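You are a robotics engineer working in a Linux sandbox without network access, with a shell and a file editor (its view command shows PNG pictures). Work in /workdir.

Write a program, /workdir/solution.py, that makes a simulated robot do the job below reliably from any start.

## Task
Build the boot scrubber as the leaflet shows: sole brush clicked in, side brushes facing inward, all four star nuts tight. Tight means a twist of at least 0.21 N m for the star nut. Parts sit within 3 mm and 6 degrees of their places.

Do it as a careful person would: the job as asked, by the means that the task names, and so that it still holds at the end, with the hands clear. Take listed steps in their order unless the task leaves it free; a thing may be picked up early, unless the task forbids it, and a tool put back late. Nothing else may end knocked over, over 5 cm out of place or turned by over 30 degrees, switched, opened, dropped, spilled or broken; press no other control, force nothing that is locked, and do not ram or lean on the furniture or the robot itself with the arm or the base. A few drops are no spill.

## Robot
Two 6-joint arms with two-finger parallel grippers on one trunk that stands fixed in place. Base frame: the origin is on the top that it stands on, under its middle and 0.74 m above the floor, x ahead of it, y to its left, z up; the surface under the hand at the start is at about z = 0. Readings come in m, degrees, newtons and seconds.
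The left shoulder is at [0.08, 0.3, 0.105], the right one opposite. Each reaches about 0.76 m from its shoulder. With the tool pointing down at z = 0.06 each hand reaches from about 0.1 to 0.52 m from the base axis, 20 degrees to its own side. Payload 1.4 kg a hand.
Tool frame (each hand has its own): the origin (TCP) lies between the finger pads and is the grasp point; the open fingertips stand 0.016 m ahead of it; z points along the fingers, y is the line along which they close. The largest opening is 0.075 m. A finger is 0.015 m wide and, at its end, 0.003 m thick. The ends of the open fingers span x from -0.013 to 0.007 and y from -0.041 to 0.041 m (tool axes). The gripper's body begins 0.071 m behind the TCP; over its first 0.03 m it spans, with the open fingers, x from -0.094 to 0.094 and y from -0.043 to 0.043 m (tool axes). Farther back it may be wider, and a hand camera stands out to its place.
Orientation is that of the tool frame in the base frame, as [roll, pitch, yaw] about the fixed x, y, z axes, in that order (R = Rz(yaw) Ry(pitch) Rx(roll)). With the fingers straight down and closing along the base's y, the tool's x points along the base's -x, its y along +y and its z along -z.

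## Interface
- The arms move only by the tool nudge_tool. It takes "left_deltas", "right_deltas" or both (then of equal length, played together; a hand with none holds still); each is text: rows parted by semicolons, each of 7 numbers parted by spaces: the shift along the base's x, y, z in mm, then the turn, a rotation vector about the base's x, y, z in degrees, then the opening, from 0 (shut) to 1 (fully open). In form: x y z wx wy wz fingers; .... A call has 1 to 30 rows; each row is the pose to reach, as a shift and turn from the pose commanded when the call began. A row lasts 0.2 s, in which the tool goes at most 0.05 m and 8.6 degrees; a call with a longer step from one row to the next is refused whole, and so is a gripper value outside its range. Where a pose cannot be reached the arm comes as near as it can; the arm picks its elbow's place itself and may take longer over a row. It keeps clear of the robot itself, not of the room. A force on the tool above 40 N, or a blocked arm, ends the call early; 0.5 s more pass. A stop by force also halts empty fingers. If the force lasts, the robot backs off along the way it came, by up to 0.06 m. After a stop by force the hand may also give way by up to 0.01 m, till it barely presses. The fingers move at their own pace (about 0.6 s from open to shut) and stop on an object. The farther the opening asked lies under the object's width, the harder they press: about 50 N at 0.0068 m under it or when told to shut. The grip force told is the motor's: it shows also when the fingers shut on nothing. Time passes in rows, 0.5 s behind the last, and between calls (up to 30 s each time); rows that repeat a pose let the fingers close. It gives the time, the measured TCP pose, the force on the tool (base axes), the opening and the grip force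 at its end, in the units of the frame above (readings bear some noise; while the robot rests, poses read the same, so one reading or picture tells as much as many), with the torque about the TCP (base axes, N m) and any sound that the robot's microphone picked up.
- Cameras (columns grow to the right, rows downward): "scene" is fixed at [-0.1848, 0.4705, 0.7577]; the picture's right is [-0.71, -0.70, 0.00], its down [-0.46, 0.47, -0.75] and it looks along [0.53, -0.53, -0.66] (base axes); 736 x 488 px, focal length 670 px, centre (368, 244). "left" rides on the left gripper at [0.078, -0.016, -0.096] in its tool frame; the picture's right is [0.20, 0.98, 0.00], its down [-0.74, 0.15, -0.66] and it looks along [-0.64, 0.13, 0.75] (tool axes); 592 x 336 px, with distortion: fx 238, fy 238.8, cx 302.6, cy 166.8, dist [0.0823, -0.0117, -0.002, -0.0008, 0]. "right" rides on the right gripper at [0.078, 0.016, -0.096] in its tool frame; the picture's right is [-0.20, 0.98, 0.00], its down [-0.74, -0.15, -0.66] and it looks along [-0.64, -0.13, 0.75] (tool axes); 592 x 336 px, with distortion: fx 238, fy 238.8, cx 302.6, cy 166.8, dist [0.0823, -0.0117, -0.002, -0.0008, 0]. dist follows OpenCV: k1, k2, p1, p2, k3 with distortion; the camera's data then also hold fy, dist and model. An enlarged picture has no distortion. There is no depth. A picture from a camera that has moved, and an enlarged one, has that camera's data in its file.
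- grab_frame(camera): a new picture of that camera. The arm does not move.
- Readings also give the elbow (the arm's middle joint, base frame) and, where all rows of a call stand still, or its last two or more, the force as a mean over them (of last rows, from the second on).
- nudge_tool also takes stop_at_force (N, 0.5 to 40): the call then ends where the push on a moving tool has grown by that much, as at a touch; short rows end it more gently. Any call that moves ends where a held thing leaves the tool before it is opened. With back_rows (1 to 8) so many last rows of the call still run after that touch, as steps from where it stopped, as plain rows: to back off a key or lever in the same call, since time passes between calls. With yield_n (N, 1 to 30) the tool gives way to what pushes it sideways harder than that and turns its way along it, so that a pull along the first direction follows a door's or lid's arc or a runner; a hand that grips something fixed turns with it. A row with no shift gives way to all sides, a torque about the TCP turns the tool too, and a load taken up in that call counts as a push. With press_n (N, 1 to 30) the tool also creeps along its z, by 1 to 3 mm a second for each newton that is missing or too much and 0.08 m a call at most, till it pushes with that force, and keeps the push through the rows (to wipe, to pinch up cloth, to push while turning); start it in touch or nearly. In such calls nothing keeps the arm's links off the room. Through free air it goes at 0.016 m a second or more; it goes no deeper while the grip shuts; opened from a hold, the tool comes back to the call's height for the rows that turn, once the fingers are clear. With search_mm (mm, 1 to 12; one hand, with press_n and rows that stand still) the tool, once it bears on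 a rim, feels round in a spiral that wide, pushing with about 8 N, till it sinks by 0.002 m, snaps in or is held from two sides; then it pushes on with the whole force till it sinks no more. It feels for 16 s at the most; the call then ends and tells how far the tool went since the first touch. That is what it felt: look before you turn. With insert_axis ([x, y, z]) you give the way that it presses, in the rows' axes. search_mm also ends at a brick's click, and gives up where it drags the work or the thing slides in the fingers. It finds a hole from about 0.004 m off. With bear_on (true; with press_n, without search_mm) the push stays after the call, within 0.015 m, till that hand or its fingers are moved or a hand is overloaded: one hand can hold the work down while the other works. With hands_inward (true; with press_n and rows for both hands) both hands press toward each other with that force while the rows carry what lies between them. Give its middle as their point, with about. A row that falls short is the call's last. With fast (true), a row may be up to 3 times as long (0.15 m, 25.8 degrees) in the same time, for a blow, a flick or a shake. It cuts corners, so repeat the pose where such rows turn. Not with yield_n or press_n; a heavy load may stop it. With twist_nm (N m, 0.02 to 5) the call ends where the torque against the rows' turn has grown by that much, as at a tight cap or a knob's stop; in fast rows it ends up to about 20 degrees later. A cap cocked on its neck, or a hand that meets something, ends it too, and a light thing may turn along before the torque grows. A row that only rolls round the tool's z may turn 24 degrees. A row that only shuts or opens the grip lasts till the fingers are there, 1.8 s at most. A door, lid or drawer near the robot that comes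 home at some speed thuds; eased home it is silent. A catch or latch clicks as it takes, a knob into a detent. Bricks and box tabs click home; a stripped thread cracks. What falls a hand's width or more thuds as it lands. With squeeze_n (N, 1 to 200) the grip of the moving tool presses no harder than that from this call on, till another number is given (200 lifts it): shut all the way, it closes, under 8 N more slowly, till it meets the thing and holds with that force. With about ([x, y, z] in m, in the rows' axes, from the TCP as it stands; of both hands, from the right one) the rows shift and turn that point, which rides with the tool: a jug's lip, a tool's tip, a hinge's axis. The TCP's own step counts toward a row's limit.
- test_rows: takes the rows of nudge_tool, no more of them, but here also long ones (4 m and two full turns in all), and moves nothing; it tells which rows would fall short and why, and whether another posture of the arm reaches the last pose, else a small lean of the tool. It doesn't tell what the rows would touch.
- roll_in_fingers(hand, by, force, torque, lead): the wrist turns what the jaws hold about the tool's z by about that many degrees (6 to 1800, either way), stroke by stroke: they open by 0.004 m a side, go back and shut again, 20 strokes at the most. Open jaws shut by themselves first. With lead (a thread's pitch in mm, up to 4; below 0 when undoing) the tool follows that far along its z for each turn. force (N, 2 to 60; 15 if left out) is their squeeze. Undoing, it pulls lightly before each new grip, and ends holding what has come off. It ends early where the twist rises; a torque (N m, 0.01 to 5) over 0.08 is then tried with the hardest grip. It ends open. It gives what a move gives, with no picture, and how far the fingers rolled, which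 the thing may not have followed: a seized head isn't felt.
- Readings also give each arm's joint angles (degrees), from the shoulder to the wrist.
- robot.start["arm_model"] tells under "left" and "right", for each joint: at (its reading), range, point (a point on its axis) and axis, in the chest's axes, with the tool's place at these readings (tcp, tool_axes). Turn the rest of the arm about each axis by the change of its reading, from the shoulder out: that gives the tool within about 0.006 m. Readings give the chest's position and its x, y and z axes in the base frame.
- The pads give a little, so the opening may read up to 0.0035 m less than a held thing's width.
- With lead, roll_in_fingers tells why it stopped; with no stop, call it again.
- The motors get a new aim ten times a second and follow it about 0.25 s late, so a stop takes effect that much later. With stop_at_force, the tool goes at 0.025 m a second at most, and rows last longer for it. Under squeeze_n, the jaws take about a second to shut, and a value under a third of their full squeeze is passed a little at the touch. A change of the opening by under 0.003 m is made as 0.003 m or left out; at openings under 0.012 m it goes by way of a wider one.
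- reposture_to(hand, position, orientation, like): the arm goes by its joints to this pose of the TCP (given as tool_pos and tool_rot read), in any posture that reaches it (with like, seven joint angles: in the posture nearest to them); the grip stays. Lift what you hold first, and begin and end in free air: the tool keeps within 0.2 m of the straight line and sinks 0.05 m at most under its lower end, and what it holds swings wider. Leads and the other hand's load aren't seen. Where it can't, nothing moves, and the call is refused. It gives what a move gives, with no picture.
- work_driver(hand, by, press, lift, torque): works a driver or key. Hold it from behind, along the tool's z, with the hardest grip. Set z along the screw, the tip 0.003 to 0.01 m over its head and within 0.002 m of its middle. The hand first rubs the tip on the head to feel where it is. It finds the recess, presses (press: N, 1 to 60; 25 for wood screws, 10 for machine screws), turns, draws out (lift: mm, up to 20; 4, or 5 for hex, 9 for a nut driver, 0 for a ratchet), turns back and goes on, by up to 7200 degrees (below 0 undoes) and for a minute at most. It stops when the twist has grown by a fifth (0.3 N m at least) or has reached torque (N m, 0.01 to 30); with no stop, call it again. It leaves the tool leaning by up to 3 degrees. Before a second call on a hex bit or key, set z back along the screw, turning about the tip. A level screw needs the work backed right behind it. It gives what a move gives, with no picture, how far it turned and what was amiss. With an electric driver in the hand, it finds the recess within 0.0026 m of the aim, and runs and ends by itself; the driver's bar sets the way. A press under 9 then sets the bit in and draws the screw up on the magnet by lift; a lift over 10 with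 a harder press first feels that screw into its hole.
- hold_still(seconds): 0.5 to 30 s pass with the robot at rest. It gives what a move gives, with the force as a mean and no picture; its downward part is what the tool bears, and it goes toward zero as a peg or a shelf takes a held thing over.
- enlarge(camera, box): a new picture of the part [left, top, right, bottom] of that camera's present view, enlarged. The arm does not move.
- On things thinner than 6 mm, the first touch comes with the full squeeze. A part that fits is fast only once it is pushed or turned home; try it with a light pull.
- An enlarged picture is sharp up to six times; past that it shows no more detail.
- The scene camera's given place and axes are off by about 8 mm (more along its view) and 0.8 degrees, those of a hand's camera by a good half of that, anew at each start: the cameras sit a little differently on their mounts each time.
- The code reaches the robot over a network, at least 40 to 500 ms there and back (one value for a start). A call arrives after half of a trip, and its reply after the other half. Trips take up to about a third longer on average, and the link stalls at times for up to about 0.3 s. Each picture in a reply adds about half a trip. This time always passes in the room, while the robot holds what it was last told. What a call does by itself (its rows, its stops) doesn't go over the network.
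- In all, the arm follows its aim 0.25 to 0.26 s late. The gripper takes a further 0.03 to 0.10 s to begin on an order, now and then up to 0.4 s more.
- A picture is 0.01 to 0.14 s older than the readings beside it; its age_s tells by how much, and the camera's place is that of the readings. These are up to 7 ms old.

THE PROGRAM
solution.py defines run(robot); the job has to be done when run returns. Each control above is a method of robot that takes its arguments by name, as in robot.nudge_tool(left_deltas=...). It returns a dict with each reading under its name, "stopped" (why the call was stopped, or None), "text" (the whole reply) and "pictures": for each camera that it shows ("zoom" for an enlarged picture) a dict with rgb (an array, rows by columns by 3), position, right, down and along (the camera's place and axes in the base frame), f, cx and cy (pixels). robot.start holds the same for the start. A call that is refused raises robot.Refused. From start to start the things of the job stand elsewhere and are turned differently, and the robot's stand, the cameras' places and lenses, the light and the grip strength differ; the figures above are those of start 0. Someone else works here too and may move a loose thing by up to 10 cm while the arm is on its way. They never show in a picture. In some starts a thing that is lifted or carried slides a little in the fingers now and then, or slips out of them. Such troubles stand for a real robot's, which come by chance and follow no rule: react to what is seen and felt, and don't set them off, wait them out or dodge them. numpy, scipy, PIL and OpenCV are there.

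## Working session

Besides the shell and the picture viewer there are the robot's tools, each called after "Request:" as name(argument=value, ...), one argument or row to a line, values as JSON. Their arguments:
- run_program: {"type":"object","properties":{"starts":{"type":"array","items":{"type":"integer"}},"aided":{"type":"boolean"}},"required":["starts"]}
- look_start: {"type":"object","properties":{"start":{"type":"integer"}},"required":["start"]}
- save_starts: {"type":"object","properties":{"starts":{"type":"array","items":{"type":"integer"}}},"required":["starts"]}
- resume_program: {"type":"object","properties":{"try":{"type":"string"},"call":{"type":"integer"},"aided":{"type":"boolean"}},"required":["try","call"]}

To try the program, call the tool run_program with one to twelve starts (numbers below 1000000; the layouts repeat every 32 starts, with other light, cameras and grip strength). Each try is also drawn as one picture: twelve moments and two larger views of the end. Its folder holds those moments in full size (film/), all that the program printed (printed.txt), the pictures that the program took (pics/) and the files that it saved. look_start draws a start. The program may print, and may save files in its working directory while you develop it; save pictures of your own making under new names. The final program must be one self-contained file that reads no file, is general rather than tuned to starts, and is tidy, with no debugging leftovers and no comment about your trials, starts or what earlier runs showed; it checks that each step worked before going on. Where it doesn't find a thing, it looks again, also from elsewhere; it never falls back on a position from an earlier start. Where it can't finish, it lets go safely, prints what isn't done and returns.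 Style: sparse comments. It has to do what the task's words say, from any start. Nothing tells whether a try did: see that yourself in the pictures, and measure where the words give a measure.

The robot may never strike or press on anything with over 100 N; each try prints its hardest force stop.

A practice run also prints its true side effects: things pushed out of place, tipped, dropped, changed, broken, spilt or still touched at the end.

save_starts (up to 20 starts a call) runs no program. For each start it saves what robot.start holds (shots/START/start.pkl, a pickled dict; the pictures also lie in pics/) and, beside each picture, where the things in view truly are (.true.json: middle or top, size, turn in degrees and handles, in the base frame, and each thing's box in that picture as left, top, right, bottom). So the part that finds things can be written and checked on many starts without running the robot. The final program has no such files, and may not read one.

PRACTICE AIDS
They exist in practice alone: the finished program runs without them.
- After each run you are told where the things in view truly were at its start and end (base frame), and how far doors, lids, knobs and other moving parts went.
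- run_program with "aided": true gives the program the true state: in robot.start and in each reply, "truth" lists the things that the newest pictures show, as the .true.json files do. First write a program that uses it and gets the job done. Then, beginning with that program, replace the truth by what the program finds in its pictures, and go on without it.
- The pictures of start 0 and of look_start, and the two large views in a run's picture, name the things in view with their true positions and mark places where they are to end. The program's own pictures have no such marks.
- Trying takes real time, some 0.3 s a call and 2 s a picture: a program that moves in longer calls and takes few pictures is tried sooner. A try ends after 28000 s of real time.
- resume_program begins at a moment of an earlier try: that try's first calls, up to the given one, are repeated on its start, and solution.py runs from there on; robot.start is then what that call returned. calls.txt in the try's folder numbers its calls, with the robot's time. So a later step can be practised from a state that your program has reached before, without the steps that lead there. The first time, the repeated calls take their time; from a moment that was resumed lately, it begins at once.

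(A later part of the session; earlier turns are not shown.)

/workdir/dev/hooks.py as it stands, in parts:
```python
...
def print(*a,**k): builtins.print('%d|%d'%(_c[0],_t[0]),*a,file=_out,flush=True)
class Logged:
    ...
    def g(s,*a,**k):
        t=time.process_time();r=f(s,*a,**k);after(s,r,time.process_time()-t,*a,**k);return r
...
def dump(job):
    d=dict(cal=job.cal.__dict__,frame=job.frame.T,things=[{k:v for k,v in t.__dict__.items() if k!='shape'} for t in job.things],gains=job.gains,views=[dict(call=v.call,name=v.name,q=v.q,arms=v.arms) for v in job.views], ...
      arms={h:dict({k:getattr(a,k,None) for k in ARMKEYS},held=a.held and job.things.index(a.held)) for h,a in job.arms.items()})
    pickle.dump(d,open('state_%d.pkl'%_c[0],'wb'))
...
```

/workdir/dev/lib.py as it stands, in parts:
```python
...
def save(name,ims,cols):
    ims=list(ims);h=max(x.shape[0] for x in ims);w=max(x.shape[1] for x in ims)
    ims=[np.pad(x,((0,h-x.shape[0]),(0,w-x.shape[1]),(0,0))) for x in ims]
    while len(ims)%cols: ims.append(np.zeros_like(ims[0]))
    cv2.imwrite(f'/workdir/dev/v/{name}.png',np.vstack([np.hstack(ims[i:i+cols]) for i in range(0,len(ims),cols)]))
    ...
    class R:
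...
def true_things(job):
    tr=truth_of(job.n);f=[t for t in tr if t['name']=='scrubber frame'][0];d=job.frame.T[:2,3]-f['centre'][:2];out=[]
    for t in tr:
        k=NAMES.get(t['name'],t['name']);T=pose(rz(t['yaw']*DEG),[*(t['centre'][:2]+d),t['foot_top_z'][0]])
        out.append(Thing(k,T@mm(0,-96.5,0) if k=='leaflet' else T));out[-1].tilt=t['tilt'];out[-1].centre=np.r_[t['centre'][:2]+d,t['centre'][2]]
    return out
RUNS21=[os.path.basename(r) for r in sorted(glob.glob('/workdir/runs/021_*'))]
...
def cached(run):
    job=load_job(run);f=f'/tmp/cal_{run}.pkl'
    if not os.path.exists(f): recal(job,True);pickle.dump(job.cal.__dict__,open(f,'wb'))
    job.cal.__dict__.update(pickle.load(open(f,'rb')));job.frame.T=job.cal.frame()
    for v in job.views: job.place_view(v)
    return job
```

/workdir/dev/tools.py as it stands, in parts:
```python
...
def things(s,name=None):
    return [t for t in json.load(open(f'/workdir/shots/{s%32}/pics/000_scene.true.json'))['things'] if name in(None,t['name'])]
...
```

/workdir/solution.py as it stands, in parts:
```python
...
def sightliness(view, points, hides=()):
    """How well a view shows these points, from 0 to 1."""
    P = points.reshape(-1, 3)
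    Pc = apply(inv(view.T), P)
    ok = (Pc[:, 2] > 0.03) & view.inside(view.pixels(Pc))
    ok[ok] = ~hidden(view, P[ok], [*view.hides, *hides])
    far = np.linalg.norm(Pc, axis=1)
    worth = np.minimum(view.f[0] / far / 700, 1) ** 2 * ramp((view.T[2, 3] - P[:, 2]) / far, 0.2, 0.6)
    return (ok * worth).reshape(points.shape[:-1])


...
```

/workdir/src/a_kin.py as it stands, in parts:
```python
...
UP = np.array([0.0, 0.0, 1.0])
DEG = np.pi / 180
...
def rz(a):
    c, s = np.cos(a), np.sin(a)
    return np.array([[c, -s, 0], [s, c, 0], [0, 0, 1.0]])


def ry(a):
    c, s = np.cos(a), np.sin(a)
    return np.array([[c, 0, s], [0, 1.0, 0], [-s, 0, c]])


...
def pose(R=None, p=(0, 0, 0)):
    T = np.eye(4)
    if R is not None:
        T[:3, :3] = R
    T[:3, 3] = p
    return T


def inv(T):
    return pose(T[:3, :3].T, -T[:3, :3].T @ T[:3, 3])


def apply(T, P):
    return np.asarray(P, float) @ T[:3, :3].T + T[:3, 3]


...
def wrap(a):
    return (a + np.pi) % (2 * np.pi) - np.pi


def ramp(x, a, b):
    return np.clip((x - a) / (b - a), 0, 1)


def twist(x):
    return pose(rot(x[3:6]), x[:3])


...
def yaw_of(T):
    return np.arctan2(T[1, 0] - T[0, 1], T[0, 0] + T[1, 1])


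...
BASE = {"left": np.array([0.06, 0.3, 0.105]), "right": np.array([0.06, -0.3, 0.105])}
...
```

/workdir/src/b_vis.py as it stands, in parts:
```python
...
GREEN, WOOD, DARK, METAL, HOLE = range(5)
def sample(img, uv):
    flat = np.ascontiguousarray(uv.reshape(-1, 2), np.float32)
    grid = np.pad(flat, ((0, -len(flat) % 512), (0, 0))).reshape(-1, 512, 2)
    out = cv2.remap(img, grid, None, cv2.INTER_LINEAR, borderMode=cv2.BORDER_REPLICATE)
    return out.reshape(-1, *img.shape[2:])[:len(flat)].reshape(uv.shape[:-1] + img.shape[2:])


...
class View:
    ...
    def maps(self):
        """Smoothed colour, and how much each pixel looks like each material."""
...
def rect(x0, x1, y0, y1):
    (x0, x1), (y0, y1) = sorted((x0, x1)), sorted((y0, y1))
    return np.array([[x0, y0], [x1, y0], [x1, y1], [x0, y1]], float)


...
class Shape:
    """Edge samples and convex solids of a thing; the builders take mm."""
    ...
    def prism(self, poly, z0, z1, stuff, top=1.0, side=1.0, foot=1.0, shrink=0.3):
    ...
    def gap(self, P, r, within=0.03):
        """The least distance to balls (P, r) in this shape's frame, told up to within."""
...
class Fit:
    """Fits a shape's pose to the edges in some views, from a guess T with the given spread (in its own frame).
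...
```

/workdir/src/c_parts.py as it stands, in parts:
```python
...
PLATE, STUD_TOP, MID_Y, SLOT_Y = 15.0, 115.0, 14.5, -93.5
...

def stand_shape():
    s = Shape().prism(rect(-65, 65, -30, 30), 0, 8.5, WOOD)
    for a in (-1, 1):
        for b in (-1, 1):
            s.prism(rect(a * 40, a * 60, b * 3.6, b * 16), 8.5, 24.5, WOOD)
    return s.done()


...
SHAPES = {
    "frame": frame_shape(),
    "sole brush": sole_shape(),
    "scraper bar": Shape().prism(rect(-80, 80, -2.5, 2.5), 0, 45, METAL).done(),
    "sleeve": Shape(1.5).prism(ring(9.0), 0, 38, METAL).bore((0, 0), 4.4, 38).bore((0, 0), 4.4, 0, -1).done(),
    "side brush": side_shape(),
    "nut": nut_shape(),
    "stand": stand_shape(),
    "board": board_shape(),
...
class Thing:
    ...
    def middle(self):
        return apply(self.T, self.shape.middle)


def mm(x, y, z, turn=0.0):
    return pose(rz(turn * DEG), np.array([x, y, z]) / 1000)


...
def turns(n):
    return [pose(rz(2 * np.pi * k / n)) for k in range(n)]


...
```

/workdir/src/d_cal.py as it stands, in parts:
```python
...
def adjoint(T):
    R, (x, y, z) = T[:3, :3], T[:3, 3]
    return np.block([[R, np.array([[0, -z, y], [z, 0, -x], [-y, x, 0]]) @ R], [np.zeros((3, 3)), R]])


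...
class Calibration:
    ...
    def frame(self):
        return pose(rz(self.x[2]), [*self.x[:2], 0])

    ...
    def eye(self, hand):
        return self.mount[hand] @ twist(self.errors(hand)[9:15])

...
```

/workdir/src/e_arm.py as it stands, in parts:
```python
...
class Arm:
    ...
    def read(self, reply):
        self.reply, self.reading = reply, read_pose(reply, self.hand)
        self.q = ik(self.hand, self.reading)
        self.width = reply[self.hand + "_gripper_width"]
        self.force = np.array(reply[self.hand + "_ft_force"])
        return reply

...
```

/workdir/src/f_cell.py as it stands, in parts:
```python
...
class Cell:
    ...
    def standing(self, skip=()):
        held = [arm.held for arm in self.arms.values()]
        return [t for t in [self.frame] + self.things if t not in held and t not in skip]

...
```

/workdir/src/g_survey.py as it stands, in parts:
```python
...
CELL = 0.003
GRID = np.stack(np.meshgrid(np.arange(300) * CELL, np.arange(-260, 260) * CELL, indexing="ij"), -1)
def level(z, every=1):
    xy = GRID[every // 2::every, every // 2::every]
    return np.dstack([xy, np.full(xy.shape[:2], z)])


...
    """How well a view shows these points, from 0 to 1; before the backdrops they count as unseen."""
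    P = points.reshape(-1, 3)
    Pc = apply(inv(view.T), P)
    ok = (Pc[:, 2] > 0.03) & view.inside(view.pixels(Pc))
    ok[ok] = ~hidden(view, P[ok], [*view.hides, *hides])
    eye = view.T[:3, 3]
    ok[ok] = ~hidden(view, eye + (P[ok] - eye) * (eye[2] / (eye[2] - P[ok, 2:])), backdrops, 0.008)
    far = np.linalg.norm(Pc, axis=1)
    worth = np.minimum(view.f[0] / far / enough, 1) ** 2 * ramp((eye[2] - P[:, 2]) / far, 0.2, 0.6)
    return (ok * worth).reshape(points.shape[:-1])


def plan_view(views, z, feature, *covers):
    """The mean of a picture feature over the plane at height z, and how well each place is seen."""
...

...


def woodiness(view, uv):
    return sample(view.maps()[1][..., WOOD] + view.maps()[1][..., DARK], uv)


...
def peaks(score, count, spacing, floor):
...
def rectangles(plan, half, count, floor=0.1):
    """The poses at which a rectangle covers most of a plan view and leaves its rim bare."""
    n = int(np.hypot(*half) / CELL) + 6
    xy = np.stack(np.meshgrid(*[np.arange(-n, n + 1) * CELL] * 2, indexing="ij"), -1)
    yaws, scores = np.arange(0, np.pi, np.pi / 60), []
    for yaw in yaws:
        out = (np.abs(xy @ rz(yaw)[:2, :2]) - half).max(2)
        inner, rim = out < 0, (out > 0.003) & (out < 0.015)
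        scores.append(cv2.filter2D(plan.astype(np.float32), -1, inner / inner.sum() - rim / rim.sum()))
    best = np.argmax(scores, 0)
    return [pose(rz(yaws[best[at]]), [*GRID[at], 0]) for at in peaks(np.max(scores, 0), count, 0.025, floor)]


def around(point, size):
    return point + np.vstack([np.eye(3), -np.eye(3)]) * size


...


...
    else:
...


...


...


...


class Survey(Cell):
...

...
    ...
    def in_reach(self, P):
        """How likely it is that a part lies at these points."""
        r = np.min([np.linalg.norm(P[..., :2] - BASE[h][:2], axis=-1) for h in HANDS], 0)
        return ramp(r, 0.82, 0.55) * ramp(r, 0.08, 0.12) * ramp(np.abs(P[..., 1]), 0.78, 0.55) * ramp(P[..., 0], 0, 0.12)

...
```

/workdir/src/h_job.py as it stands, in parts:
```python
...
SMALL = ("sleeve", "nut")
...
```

View /workdir/dev/v/out.png

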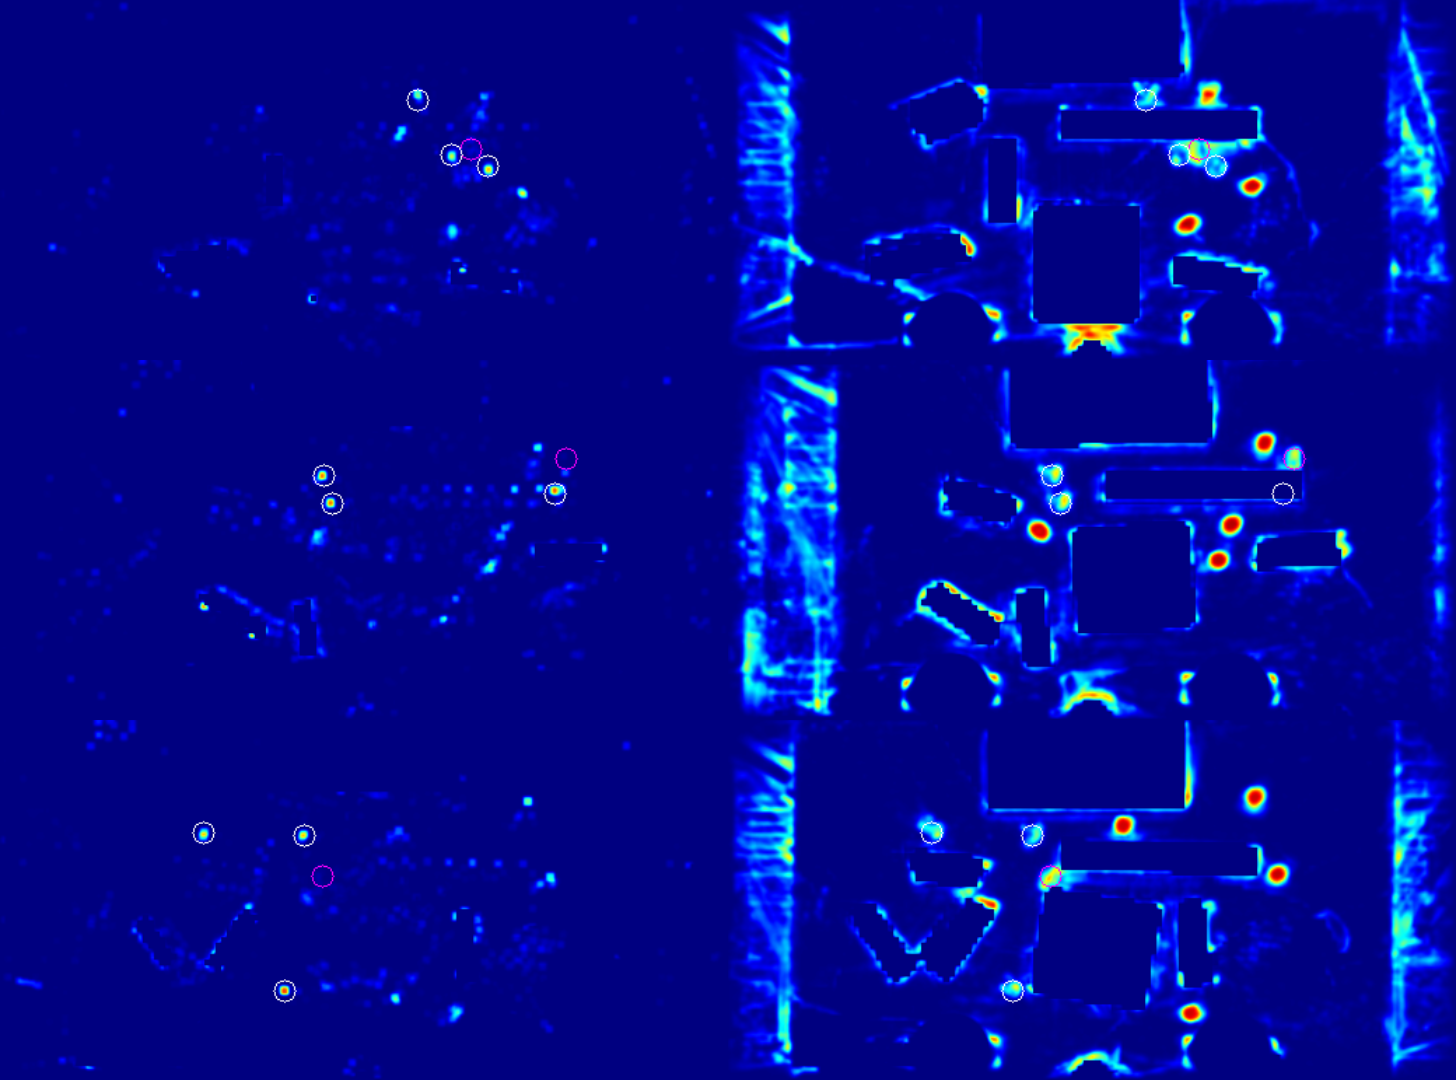

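```bash
cd /workdir && python3 - <<'EOF'
def sub(f,a,b,n=1):
    s=open(f).read();assert a in s,(f,a);open(f,'w').write(s.replace(a,b,n))
f='src/g_survey.py'
sub(f,'def sightliness(view, points, hides=(), backdrops=()):','def sightliness(view, points, hides=(), backdrops=(), enough=700):')
sub(f,'far / 700, 1)','far / enough, 1)')
sub(f,'''def woodiness(view, uv):''','''def darkness(view, uv):
    return cv2.blur(sample(view.maps()[1][..., DARK], uv), (7, 7))


def woodiness(view, uv):''')
sub(f,'''class Survey(Cell):
''','''def resting(kind, R, at):
    """A part's pose with this rotation, its middle over a point and its lowest corner at that point's height."""
    shape = SHAPES[kind]
    return pose(R, [*(at[:2] - (R @ shape.middle)[:2]), at[2] - (shape.corners @ R[2]).min()])


def rests(kind, at, tilt):
    """The poses in which a small part can lie at a point with this tilt."""
    if tilt % 180:
        yaws = np.arange(0, 360 if kind == "nut" else 180, 30)
    else:
        yaws = (0, 17, 34) if kind == "nut" else (0,)
    return [resting(kind, rz(yaw * DEG) @ ry(-tilt * DEG), at) for yaw in yaws]


def spread_about(T, middle, sizes):
    """A spread, given in the room's axes about a thing's middle, in the thing's own frame."""
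    A = adjoint(inv(T) @ pose(None, apply(T, middle)))
    return A @ np.diag(np.square(sizes)) @ A.T


def footprint(thing, P, grow=0.0):
    """Which points lie in a thing's box, as seen from above."""
    turn = rz(np.arctan2(*thing.T[1::-1, np.abs(thing.T[2, :2]).argmin()]))
    corners, Q = (apply(thing.T, thing.shape.corners) @ turn)[:, :2], (P @ turn)[..., :2]
    return ((Q > corners.min(0) - grow) & (Q < corners.max(0) + grow)).all(-1)


LARGE = {"board": (0.008, 0.21, 0.0275), "stand": (0.008, 0.065, 0.03), "sole brush": (0.017, 0.027, 0.08), "side brush": (0.025, 0.026, 0.088)}
TILTS = {"sleeve": (0, 90), "nut": (0, 44, 90, 180)}
COUNT = {"board": 1, "stand": 1, "sole brush": 1, "scraper bar": 1, "side brush": 2, "nut": 4, "sleeve": 4}


class Survey(Cell):
    def best_views(self, point, count, views=None, skip=()):
        views, solids = views or self.views, self.solids(skip)
        worth = [sightliness(view, around(point, 0.012), solids, enough=1500).mean() for view in views]
        views = [views[k] for k in np.argsort(worth)[::-1] if worth[k] > 0.01]
        scene = [view for view in views if view.name == "scene"]
        return [view for view in views if view not in scene[1:]][:count]

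    def judge(self, kind, poses, views, sizes, reaches, skip=()):
        """The pose that the views bear out best, after fitting, as (support, pose)."""
        shape, hides, best = SHAPES[kind], self.solids(skip), (0.0, poses[0])
        for T in poses:
            fits = []
            for view in views:
                fits.append(Fit([view], shape, T, spread_about(T, shape.middle, sizes), reaches, hides))
                if len(fits) == 2 and np.mean([fit.support for fit in fits]) < best[0] - 0.15:
                    break
            support = np.array([fit.support for fit in fits])
            if fits and np.sort(support)[len(fits) // 4:].mean() > best[0]:
                weights = [fit.support ** 4 * np.linalg.inv(fit.cov + np.eye(6) * 0.001 ** 2) for fit in fits]
                x = np.linalg.solve(sum(weights), sum(W @ fit.x for W, fit in zip(weights, fits)))
                best = np.sort(support)[len(fits) // 4:].mean(), T @ twist(x)
        return best

    def missing(self, kind):
        return COUNT[kind] - sum(t.kind == kind for t in self.things)

    def ground(self, xy):
        """The point under xy on which a small part would lie."""
        under = [t for t in self.standing() if t.kind in ("board", "frame") and footprint(t, np.r_[xy, 0], -0.002)]
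        return np.r_[xy, {"board": 0.0085, "frame": PLATE / 1000}[under[0].kind] if under else 0]

    def find_large(self, kinds):
        found = []
        for kind in [kind for kind in kinds if self.missing(kind)]:
            z, *half = LARGE[kind]
            plan, weight = plan_view(self.views, z, woodiness, self.solids())
            for T in rectangles(plan * ramp(weight, 0, 0.2) * (self.in_reach(level(0)) > 0), half, 3 if kind == "board" else 9, 0.15):
                poses = [T @ S for S in turns(2 if kind == "side brush" else 1)]
                views = self.best_views(T[:3, 3] + UP * z, 5)
                found.append((*self.judge(kind, poses, views, [0.012, 0.012, 0.002, 0.01, 0.01, 0.06], [0.015, 0.01, 0.006, 0.003, 0.002, 0.001]), kind))
        self.adopt(found, 0.4)

    def adopt(self, found, need):
        for support, T, kind in sorted(found, key=lambda f: -f[0]):
            new = Thing(kind, T)
            clash = any(t.shape.gap(apply(inv(t.T), new.middle()[None]), np.zeros(1)) < 0.005 for t in self.standing() if t.kind != "board")
            if support > need and self.missing(kind) and not clash:
                new.support = support
                self.things.append(new)

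    def find_leaflet(self):
        """The leaflet stands behind the board, before the wall."""
        board = next(t.T for t in self.things if t.kind == "board")
        board = board @ pose(rz(np.pi * (board[:3, 1] @ board[:3, 3] < 0)))
        poses = [board @ mm(-x, 95, 0) for x in range(-20, 300, 35)]
        views = self.best_views(apply(board, [-0.14, 0.095, 0.02]), 6)
        return self.judge("leaflet", poses, views, [0.02, 0.02, 0.002, 0.01, 0.01, 0.03], [0.03, 0.02, 0.012, 0.008, 0.004, 0.003])

    def spots(self, z, feature, count, backdrops=()):
        """Where a small part may be, by a picture feature."""
        plan, weight = plan_view(self.views, z, feature, self.solids(), backdrops)
        P = level(0)
        plan *= weight / (weight + 0.3) * ramp(self.in_reach(P), 0, 0.3)
        for t in self.standing():
            plan *= ~footprint(t, P, 0.009) | (t.kind in ("board", "frame"))
        for at in ((0, 0), BASE["left"][:2], BASE["right"][:2]):
            plan *= np.linalg.norm(GRID - at, axis=2) > 0.07
        return [self.ground(GRID[at]) for at in peaks(plan, count, 0.02, 0.2)]

    def judge_small(self, kind, at, tilts, views=None):
        poses = [T for tilt in tilts for T in rests(kind, at, tilt)]
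        views = self.best_views(at + UP * 0.015, 4, views)
        return self.judge(kind, poses, views, [0.007, 0.007, 0.002, 0.04, 0.04, 0.25], [0.009, 0.006, 0.003, 0.002, 0.001])

''')
EOF
cat > dev/dl.py <<'EOF'
exec(open('/workdir/dev/lib.py').read())
for run in RUNS21:
    job=cached(run);tt=true_things(job);job.things=[];t0=time.time()
    def tag(kind,T,sym=np.pi):
        c=[t for t in tt if t.kind==kind];t=min(c,key=lambda t:np.linalg.norm(t.T[:2,3]-T[:2,3]));d=np.linalg.norm(t.T[:2,3]-T[:2,3])*1000
        a=wrap((yaw_of(T)-yaw_of(t.T))*(1 if kind=='side brush' else 2))/DEG/(1 if kind=='side brush' else 2)
        return '%.0fmm%+.0f'%(d,a) if d<15 and abs(a)<10 else 'X'
    s=[]
    old=job.adopt
    def adopt(found,need):
        for k in dict.fromkeys(f[2] for f in found):
            fs=sorted([f for f in found if f[2]==k],key=lambda f:-f[0]);good=[f for f in fs if tag(k,f[1])!='X'];bad=[f for f in fs if tag(k,f[1])=='X']
            s.append(k[:4]+' '+' '.join('%.2f(%s)'%(f[0],tag(k,f[1])) for f in good[:COUNT[k]])+(' X%.2f'%bad[0][0] if bad else ''))
        old(found,need)
    job.adopt=adopt
    job.find_large(['board']);sup,T=job.find_leaflet();s.append('leaf %.2f %s'%(sup,tag('leaflet',T)));job.things+=[Thing('leaflet',T),Thing('wall',T@mm(0,196,0))]
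    job.find_large(LARGE);print(run[9:],'%.0fs'%(time.time()-t0),' | '.join(s))
    pickle.dump([(t.kind,t.T) for t in job.things],open(f'/tmp/big_{run}.pkl','wb'))
EOF
python3 dev/dl.py
```

```text
0 11s boar 0.67(6mm-0) X0.51 | leaf 0.74 7mm+1 | stan 0.38(6mm-1) X0.36 | sole 0.64(4mm-1) X0.50 | side 0.83(7mm-0) 0.70(9mm-0) X0.51
11 11s boar 0.75(1mm+1) X0.58 | leaf 0.78 6mm+1 | stan  X0.43 | sole 0.78(3mm+0) X0.59 | side  X0.46
15 11s boar 0.70(1mm+0) X0.55 | leaf 0.78 7mm+0 | stan  X0.40 | sole 0.62(2mm+1) X0.61 | side 0.91(5mm+0) 0.90(5mm+0) X0.64
19 11s boar 0.61(4mm-0) X0.45 | leaf 0.76 11mm-1 | stan 0.40(4mm-0) X0.43 | sole 0.64(3mm-1) X0.62 | side 0.87(4mm-1) 0.77(3mm-1) X0.46
20 11s boar 0.61(4mm-1) X0.56 | leaf 0.74 5mm-1 | stan 0.47(2mm+0) X0.33 | sole 0.63(2mm-0) X0.47 | side 0.89(5mm-0) 0.88(3mm+0) X0.36
22 11s boar 0.74(3mm+0) X0.57 | leaf 0.78 14mm-1 | stan 0.46(1mm+1) X0.42 | sole  X0.52 | side  X0.43
3 11s boar 0.68(3mm-0) X0.52 | leaf 0.74 7mm-1 | stan 0.52(1mm-0) X0.40 | sole 0.76(1mm-0) X0.50 | side 0.92(2mm-1) 0.90(3mm+0) X0.35
30 11s boar 0.69(1mm+1) X0.67 | leaf 0.81 6mm-1 | stan  X0.39 | sole 0.65(2mm-0) X0.51 | side 0.91(3mm+0) 0.87(6mm+1) X0.57
31 11s boar 0.68(1mm+0) X0.55 | leaf 0.81 4mm+0 | stan  X0.36 | sole 0.63(2mm+0) X0.48 | side  X0.66
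4 11s boar 0.67(3mm-0) X0.53 | leaf 0.78 3mm-1 | stan  X0.40 | sole 0.67(4mm-0) X0.55 | side 0.86(1mm-1) X0.46
6 10s boar 0.68(3mm-0) X0.53 | leaf 0.77 3mm+0 | stan  X0.39 | sole  X0.54 | side 0.88(2mm+0) 0.87(3mm+0) X0.54
7 10s boar 0.70(2mm+0) X0.52 | leaf 0.75 5mm+0 | stan 0.48(1mm-0) X0.41 | sole 0.59(1mm-0) X0.53 | side 0.90(3mm+0) 0.88(3mm+1) X0.56
```

```bash
cd /workdir && cat > dev/pl2.py <<'EOF'
exec(open('/workdir/dev/lib.py').read())
ims=[]
for run in('021_start11','021_start22','021_start31'):
    job=cached(run);job.things=[Thing(*t) for t in pickle.load(open(f'/tmp/big_{run}.pkl','rb'))[:3]]
    for kind in('side brush','stand'):
      z,*half=LARGE[kind];plan,w=plan_view(job.views,z,woodiness,job.solids());plan=plan*ramp(w,0,.2)*(job.in_reach(level(0))>0)
      im=cv2.cvtColor((plan*255).clip(0,255).astype(np.uint8),cv2.COLOR_GRAY2BGR)
      for k,T in enumerate(rectangles(plan,half,9,.15)):
        c=apply(T,np.c_[rect(-half[0],half[0],-half[1],half[1]),np.zeros(4)]);cv2.polylines(im,[np.int32(np.c_[c[:,1]/CELL+260,c[:,0]/CELL])],True,(0,255-k*28,255),1)
      ims.append(cv2.resize(im[::-1,::-1],None,fx=1.4,fy=1.4)[60:])
save('out',ims,2)
EOF
python3 dev/pl2.py
```

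```text
(no output)
```

View /workdir/dev/v/out.png

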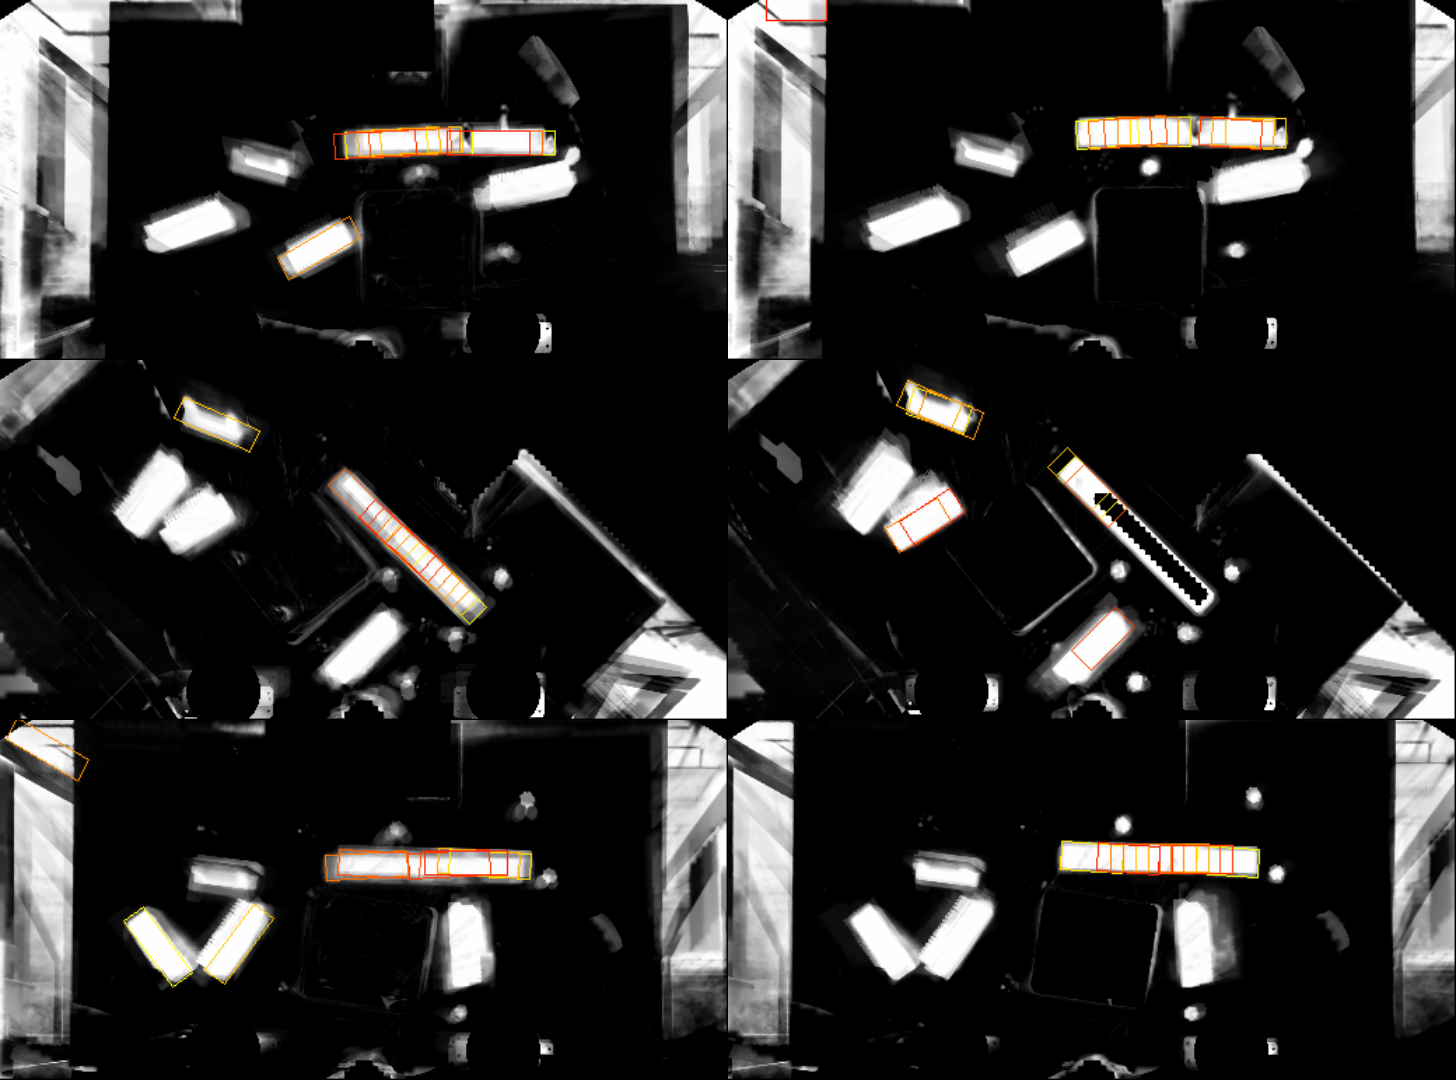

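```bash
cd /workdir && python3 - <<'EOF'
def sub(f,a,b,n=1):
    s=open(f).read();assert a in s,(f,a);open(f,'w').write(s.replace(a,b,n))
f='src/g_survey.py'
s=open(f).read();a=s.index('    def find_large');b=s.index('    def adopt')
s=s[:a]+'''    def vacant(self, grow):
        """Where on the grid something not yet known can be."""
        P = level(0)
        free = ramp(self.in_reach(P), 0, 0.1)
        for t in self.standing():
            free *= ~footprint(t, P, grow) | (t.kind in ("board", "frame") and grow > 0)
        for at in ((0, 0), BASE["left"][:2], BASE["right"][:2]):
            free *= np.linalg.norm(GRID - at, axis=2) > 0.06 + grow
        return free

    def find_large(self, kind):
        feature, z, half, need = LARGE[kind]
        plan, weight = plan_view(self.views, z, feature, self.solids())
        found, model = [], "stand and bar" if kind == "stand" else kind
        for T in rectangles(plan ** 3 * ramp(weight, 0, 0.2) * self.vacant(0), half, 8, 0.12):
            poses = [T @ S for S in turns(2 if kind == "side brush" else 1)]
            views = self.best_views(T[:3, 3] + UP * z, 5)
            found.append((*self.judge(model, poses, views, [0.012, 0.012, 0.002, 0.01, 0.01, 0.06], [0.015, 0.01, 0.006, 0.003, 0.002, 0.001]), kind))
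        self.adopt(found, need)

'''+s[b:]
s=s.replace('''        P = level(0)
        plan *= weight / (weight + 0.3) * ramp(self.in_reach(P), 0, 0.3)
        for t in self.standing():
            plan *= ~footprint(t, P, 0.009) | (t.kind in ("board", "frame"))
        for at in ((0, 0), BASE["left"][:2], BASE["right"][:2]):
            plan *= np.linalg.norm(GRID - at, axis=2) > 0.07
''','''        plan *= weight / (weight + 0.3) * self.vacant(0.009)
''')
s=s.replace('''LARGE = {"board": (0.008, 0.21, 0.0275), "stand": (0.008, 0.065, 0.03), "sole brush": (0.017, 0.027, 0.08), "side brush": (0.025, 0.026, 0.088)}''','''LARGE = {
    "board": (woodiness, 0.008, (0.21, 0.0275), 0.45),
    "side brush": (woodiness, 0.025, (0.026, 0.088), 0.62),
    "sole brush": (darkness, 0.032, (0.023, 0.06), 0.45),
    "stand": (woodiness, 0.008, (0.065, 0.03), 0.35),
}''').replace("DARK], uv), (7, 7))","DARK], uv), (3, 3))")
open(f,'w').write(s)
f='src/c_parts.py'
sub(f,'''def stand_shape():
    s = Shape().prism(rect(-65, 65, -30, 30), 0, 8.5, WOOD)
''','''def stand_shape(bar):
    s = Shape().prism(rect(-65, 65, -30, 30), 0, 8.5, WOOD)
    if bar:
        s.prism(rect(-80, 80, -2.5, 2.5), 8.5, 53.5, METAL, foot=0)
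''')
sub(f,'''stand_shape(),''','''stand_shape(False),
    "stand and bar": stand_shape(True),''')
sub('dev/dl.py',"job.find_large(['board'])","job.find_large('board')")
sub('dev/dl.py',"job.find_large(LARGE);","[job.find_large(k) for k in list(LARGE)[1:]];")
EOF
python3 dev/dl.py
```

```text
0 11s boar 0.67(6mm-0) X0.61 | leaf 0.74 7mm+1 | side 0.89(6mm-0) 0.80(5mm-1) X0.49 | sole 0.68(4mm-1) X0.54 | stan 0.64(5mm-0) X0.44
11 11s boar 0.75(1mm+1) X0.69 | leaf 0.78 6mm+1 | side 0.92(4mm+2) 0.87(12mm+0) X0.39 | sole 0.72(5mm+0) X0.51 | stan 0.72(8mm+0) X0.51
15 11s boar 0.70(0mm+0) X0.70 | leaf 0.79 4mm+0 | side 0.91(5mm+0) 0.89(1mm+0) X0.64 | sole 0.62(2mm+1) X0.42 | stan 0.74(4mm+0) X0.45
19 11s boar 0.61(4mm-0) X0.56 | leaf 0.76 11mm-1 | side 0.88(5mm-0) 0.87(4mm-1) X0.60 | sole 0.56(9mm-0) X0.39 | stan 0.65(5mm-0) X0.45
20 11s boar 0.61(4mm-1) X0.61 | leaf 0.74 5mm-1 | side 0.89(5mm-0) 0.88(3mm+0) X0.63 | sole 0.64(2mm-0) X0.43 | stan 0.69(2mm-0) X0.40
22 10s boar 0.73(4mm+0) X0.71 | leaf 0.77 14mm-1 | side 0.90(2mm-0) 0.90(2mm-0) X0.72 | sole 0.76(1mm+0) X0.51 | stan 0.69(0mm+1) X0.39
3 11s boar 0.68(3mm-0) X0.62 | leaf 0.74 7mm-1 | side 0.92(2mm-1) 0.90(3mm+0) X0.62 | sole 0.76(1mm-0) X0.56 | stan 0.74(1mm-0) X0.42
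30 10s boar 0.69(1mm+1) X0.67 | leaf 0.81 6mm-1 | side 0.91(3mm+0) 0.87(6mm+1) X0.59 | sole 0.66(2mm+0) X0.51 | stan 0.72(6mm+0) X0.33
31 11s boar 0.68(1mm+0) X0.67 | leaf 0.81 4mm+0 | side 0.86(2mm+0) 0.78(1mm+0) X0.45 | sole 0.58(2mm+0) X0.41 | stan 0.70(2mm-0) X0.47
4 12s boar 0.67(3mm-0) X0.59 | leaf 0.78 3mm-1 | side 0.87(1mm-1) 0.86(1mm-1) X0.56 | sole 0.67(4mm-0) X0.50 | stan 0.75(2mm-0) X0.46
6 10s boar 0.68(3mm-0) X0.64 | leaf 0.77 3mm+0 | side 0.87(3mm+0) 0.80(2mm-1) X0.54 | sole 0.60(2mm+0) X0.41 | stan 0.70(2mm-0) X0.41
7 10s boar 0.70(2mm+0) X0.59 | leaf 0.75 5mm+0 | side 0.90(3mm+0) 0.80(2mm-1) X0.59 | sole 0.60(2mm-0) X0.44 | stan 0.73(2mm-0) X0.44
```

```bash
cd /workdir && sed -i 's/peaks(np.max(scores, 0), count, 0.025, floor)/peaks(np.max(scores, 0), count, 0.5 * max(half), floor)/' src/g_survey.py && cat > dev/ds.py <<'EOF'
exec(open('/workdir/dev/lib.py').read())
def blob(view,uv): return cv2.blur(darkness(view,uv),(5,5))
for run in RUNS21:
    job=cached(run);tt=true_things(job);job.things=[Thing(*t) for t in pickle.load(open(f'/tmp/big_{run}.pkl','rb'))];t0=time.time()
    sm=[t for t in tt if t.kind in SMALL]
    def tag(T,kind):
        m=apply(T,SHAPES[kind].middle);d=[np.linalg.norm(t.centre[:2]-m[:2]) for t in sm];k=int(np.argmin(d))
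        return '%s%d/%d'%(sm[k].kind[0],sm[k].tilt,d[k]*1000) if d[k]<.016 else 'X'
    s='N'
    for at in job.spots(.012,blob,6):
        r=[job.judge_small('nut',at,[t]) for t in TILTS['nut']];b=max(r,key=lambda x:x[0]);g=tag(b[1],'nut')
        s+=' %s:'%g+','.join('%.0f'%(x[0]*100) for x in r)
        if g[0]=='n': job.things.append(Thing('nut',b[1]))
    print(run[9:],'%.0fs'%(time.time()-t0),s);s='   S'
    for at in job.spots(.038,boredness,7):
        b=job.judge_small('sleeve',at,[0]);g=tag(b[1],'sleeve');s+=' %s:%.0f'%(g,b[0]*100)
        if g[:2]=='s0': job.things.append(Thing('sleeve',b[1]))
    if job.missing('sleeve'):
      s+=' | L'
      for at in job.spots(.009,oddness,6,job.solids()):
        r=[job.judge_small('sleeve',at,[t]) for t in TILTS['sleeve']];b=max(r,key=lambda x:x[0]);s+=' %s:'%tag(b[1],'sleeve')+','.join('%.0f'%(x[0]*100) for x in r)
    print(s,'%.0fs'%(time.time()-t0))
EOF
python3 dev/ds.py
```

```text
0 7s N X:27,33,33,32 n0/1:71,54,54,61 X:6,15,19,12 n0/5:65,40,51,54 X:10,13,14,11 X:12,13,11,13
   S s0/7:69 s0/7:74 s0/0:66 X:33 s0/15:67 X:45 X:42 9s
11 11s N n0/3:73,49,46,61 n0/1:65,55,57,60 n46/4:48,60,53,46 n0/2:72,50,47,44 X:14,21,24,19 X:28,30,25,24
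   S s0/3:72 s0/7:79 X:57 s0/5:45 s0/11:68 X:40 X:40 13s
15 11s N n0/0:72,52,56,62 n0/1:67,49,38,45 n90/0:36,48,66,41 X:31,33,30,28 X:35,36,38,32 X:30,35,33,31
   S s0/1:75 s0/2:77 s0/2:79 s0/4:78 n0/6:42 X:57 X:13 13s
19 12s N n0/0:72,51,47,61 n0/11:69,50,51,56 X:33,35,37,33 X:23,29,28,23 X:24,24,21,29 n0/5:65,53,38,59
   S s0/11:73 s0/4:74 s0/8:60 X:35 X:39 n0/13:34 X:25 | L n0/8:34,46 X:36,43 X:30,43 X:40,40 X:39,30 X:40,35 20s
20 12s N n0/0:70,54,54,62 n0/5:68,51,49,60 n0/3:63,56,45,56 X:69,37,33,39 X:16,22,21,10 X:18,20,17,17
   S s0/1:69 s0/1:72 s0/4:71 X:43 s0/3:70 X:41 X:44 14s
22 12s N n0/0:73,49,48,61 n0/6:71,49,45,59 X:27,31,33,26 n0/2:72,52,52,59 n0/0:69,46,43,47 X:23,28,30,20
   S s0/0:79 s0/2:63 s0/0:78 s0/9:74 X:44 X:55 X:48 14s
3 12s N n0/1:70,45,42,62 n0/0:68,52,51,65 n0/1:67,54,46,59 n0/0:70,54,48,56 X:31,31,28,27 X:22,23,23,24
   S s0/1:76 s0/1:79 s0/1:80 s0/1:76 X:56 X:25 X:37 14s
30 12s N n0/1:69,52,54,62 n0/0:74,51,49,60 n0/0:71,50,46,63 n0/1:68,52,46,60 X:12,18,17,16 X:18,24,25,15
   S s0/0:70 s0/2:78 s0/2:75 X:48 X:26 X:31 X:47 | L X:48,49 X:49,53 X:43,52 X:31,23 X:20,31 X:31,24 18s
31 11s N n0/3:66,50,51,58 n0/0:73,49,52,62 n0/3:61,49,47,53 n0/1:67,47,44,35 X:20,25,25,19 X:15,21,18,9
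   S s0/0:71 s0/2:76 s0/0:74 X:43 X:23 X:28 X:30 | L X:44,51 X:33,32 X:17,28 X:28,34 s90/1:49,73 X:35,43 17s
4 13s N n0/1:73,54,45,59 n0/1:70,52,45,51 n0/1:69,51,56,61 n0/2:66,49,48,58 X:30,30,33,31 X:27,32,29,25
   S s0/4:80 s0/1:85 s0/4:77 s0/0:74 X:54 X:45 X:18 15s
6 13s N n0/2:66,50,45,54 n0/3:67,50,47,55 n0/1:69,51,51,61 n0/3:62,48,48,56 X:17,18,16,18 X:15,15,14,12
   S s0/1:65 s0/0:74 s0/1:71 s0/2:74 X:24 X:36 X:28 15s
7 10s N n0/2:71,48,50,59 n90/0:49,49,60,50 n0/7:57,43,49,53 n0/1:63,53,51,60 X:14,16,18,13 X:18,18,19,14
   S s0/1:69 s0/0:74 s0/1:65 s0/1:67 X:43 X:40 X:42 12s
```

```bash
cd /workdir && cat > dev/pl2.py <<'EOF'
exec(open('/workdir/dev/lib.py').read())
ims=[]
def blob(view,uv): return cv2.blur(darkness(view,uv),(5,5))
for run,feat,z in(('021_start0',blob,.012),('021_start15',blob,.012),('021_start19',oddness,.009),('021_start30',oddness,.009)):
    job=cached(run);tt=true_things(job);job.things=[Thing(*t) for t in pickle.load(open(f'/tmp/big_{run}.pkl','rb'))]
    if feat is oddness: job.things+=[t for t in tt if t.kind in SMALL and t.tilt<20]
    plan,w=plan_view(job.views,z,feat,job.solids(),job.solids() if feat is oddness else []);plan=plan*w/(w+.3)*job.vacant(.009)
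    im=cv2.applyColorMap((plan*255).clip(0,255).astype(np.uint8),cv2.COLORMAP_JET)
    for t in tt:
        if t.kind==('nut' if feat is blob else 'sleeve'): cv2.circle(im,(int(t.centre[1]/CELL+260),int(t.centre[0]/CELL)),8,(255,255,255) if t.tilt<20 else (255,0,255),1)
    ims.append(cv2.resize(im[::-1,::-1],None,fx=1.4,fy=1.4)[60:])
save('out',ims,2)
EOF
python3 dev/pl2.py
```

```text
(no output)
```

View /workdir/dev/v/out.png

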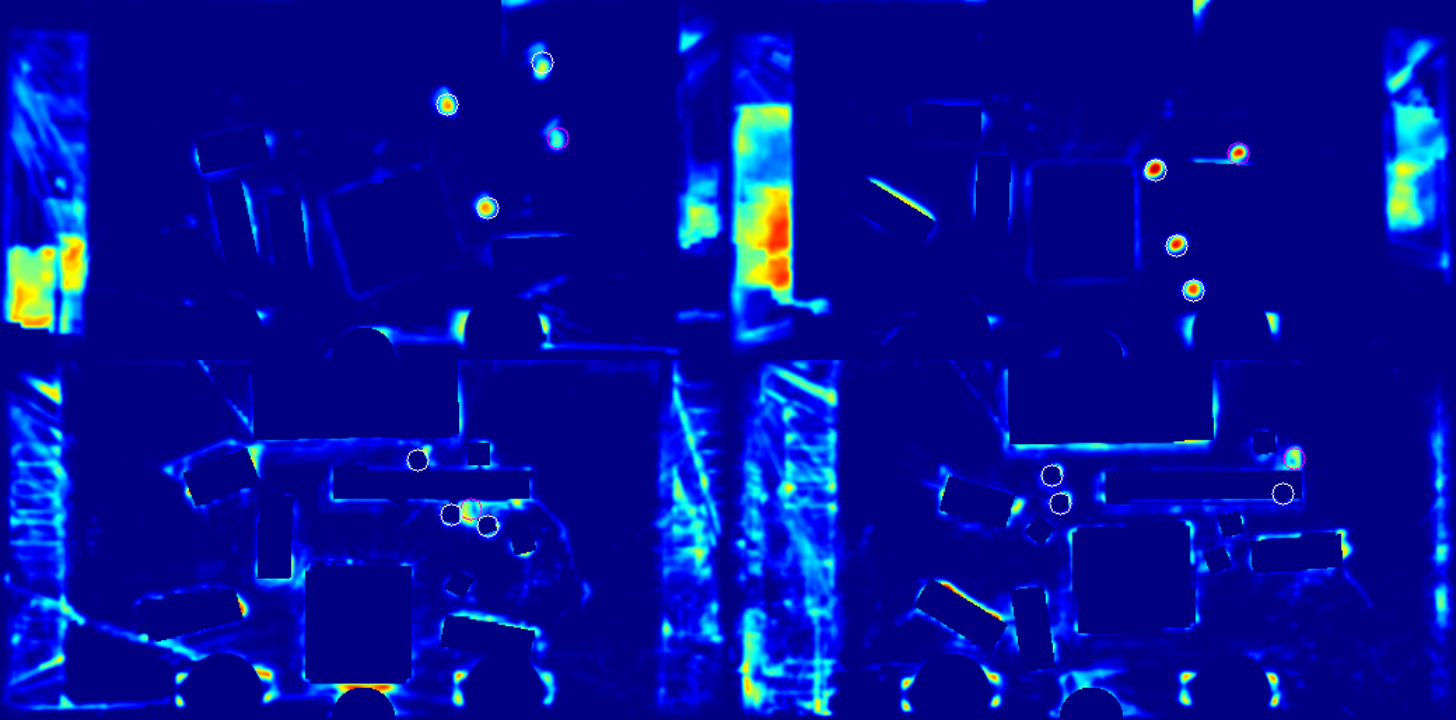

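```bash
cd /workdir && python3 - <<'EOF'
f='src/g_survey.py'
s=open(f).read()
s=s.replace('''        for at in ((0, 0), BASE["left"][:2], BASE["right"][:2]):
            free *= np.linalg.norm(GRID - at, axis=2) > 0.06 + grow
        return free
''','''        mounts = (np.abs(np.abs(GRID) - [0.06, 0.3]) < [0.048, 0.11]).all(2)
        return free * ~mounts * (np.linalg.norm(GRID, axis=2) > 0.055 + grow)
''')
s=s.replace('''        return [self.ground(GRID[at]) for at in peaks(plan, count, 0.02, 0.2)]
''','''        plan = cv2.GaussianBlur(plan, (0, 0), 2) - cv2.GaussianBlur(plan, (0, 0), 9)
        return [self.ground(GRID[at]) for at in peaks(plan, count, 0.02, 0.07)]
''')
s=s.replace('''[0.009, 0.006, 0.003, 0.002, 0.001])

''','''[0.009, 0.006, 0.003, 0.002, 0.001])

    def find_small(self, kind):
        """Takes what plainly stands upright; gives the other likely (support, pose), best first."""
        spots = self.spots(0.012, darkness, 9) if kind == "nut" else self.spots(0.04, boredness, 9)
        found = [(*self.judge_small(kind, at, [0]), kind) for at in spots]
        self.adopt(found, 0.62)
        if not self.missing(kind):
            return []
        spots = [at for at, f in zip(spots, found) if 0.3 < f[0] <= 0.62]
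        spots += self.spots(0.009, oddness, 5, self.solids()) if kind == "sleeve" else []
        found = [self.judge_small(kind, at, TILTS[kind]) for at in spots]
        return sorted((f for f in found if f[0] > 0.4), key=lambda f: -f[0])

''',1)
open(f,'w').write(s)
EOF
cat > dev/ds.py <<'EOF'
exec(open('/workdir/dev/lib.py').read())
for run in RUNS21:
    job=cached(run);tt=true_things(job);job.things=[Thing(*t) for t in pickle.load(open(f'/tmp/big_{run}.pkl','rb'))];t0=time.time()
    sm=[t for t in tt if t.kind in SMALL]
    def tag(T,kind):
        m=apply(T,SHAPES[kind].middle);d=[np.linalg.norm(t.centre[:2]-m[:2]) for t in sm];k=int(np.argmin(d))
        return ('%s%d/%d'%(sm[k].kind[0],sm[k].tilt,d[k]*1000) if d[k]<.016 else 'X')+'@%.0f'%(np.arccos(T[2,2].clip(-1,1))/DEG)
    s=''
    for kind in('nut','sleeve'):
        more=job.find_small(kind)
        s+=' | '+' '.join(tag(t.T,kind) for t in job.things if t.kind==kind)+''.join(' ?%s:%.0f'%(tag(T,kind),v*100) for v,T in more)
    print(run[9:],'%.0fs'%(time.time()-t0),s)
EOF
python3 dev/ds.py
```

```text
0 16s  | n0/1@0 n0/5@0 n0/12@0 ?n0/9@180:58 ?n41/10@0:51 | s0/7@0 s0/14@0 s0/7@1 ?s0/0@0:57 ?X@90:51 ?X@90:48 ?X@90:47
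11 10s  | n0/3@0 n0/2@0 n0/1@0 ?n46/4@44:60 ?n0/10@44:54 ?n46/1@44:51 | s0/7@0 s0/2@1 s0/4@0 s0/11@0
15 8s  | n0/0@0 n0/1@0 n0/1@0 ?n90/0@90:67 ?X@0:44 | s0/2@0 s0/4@0 s0/2@0 s0/1@0
19 11s  | n0/0@0 n0/11@0 X@0 n0/5@0 | s0/5@0 s0/12@1 ?s0/7@1:59 ?X@0:55 ?X@90:52 ?X@1:51 ?X@90:48 ?X@90:44 ?X@90:43 ?X@90:40
20 5s  | n0/0@0 X@0 n0/5@0 n0/3@0 | s0/1@1 s0/0@0 s0/4@1 s0/1@1
22 5s  | n0/0@0 n0/2@1 n0/6@0 n0/0@0 | s0/0@0 s0/1@0 s0/0@0 s0/10@1
3 5s  | n0/0@0 n0/0@0 n0/0@0 n0/1@0 | s0/1@1 s0/1@0 s0/1@1 s0/1@0
30 11s  | n0/0@0 n0/0@0 n0/1@0 n0/1@0 | s0/2@0 s0/3@0 s0/0@1 ?X@1:56 ?X@1:56 ?X@90:56 ?X@90:55 ?X@91:52 ?X@89:45 ?s90/8@89:44 ?X@1:40
31 14s  | n0/1@0 n0/1@0 n0/3@0 ?n0/3@0:61 ?n0/6@180:41 | s0/2@0 s0/0@0 s0/0@0 ?s90/1@90:73 ?X@0:59 ?n0/14@90:56 ?n0/9@90:55 ?X@90:51 ?X@91:47 ?s90/13@91:44 ?X@90:43
4 6s  | n0/1@0 n0/1@0 n0/1@0 n0/2@0 | s0/1@1 s0/4@0 s0/4@0 s0/2@1
6 5s  | n0/1@0 n0/3@0 n0/2@0 n0/3@0 | s0/2@0 s0/0@0 s0/1@0 s0/1@1
7 10s  | n0/2@0 n0/1@0 ?n90/0@90:60 ?n0/7@0:57 ?n0/14@44:49 | s0/0@0 s0/2@0 s0/1@0 s0/1@0
```

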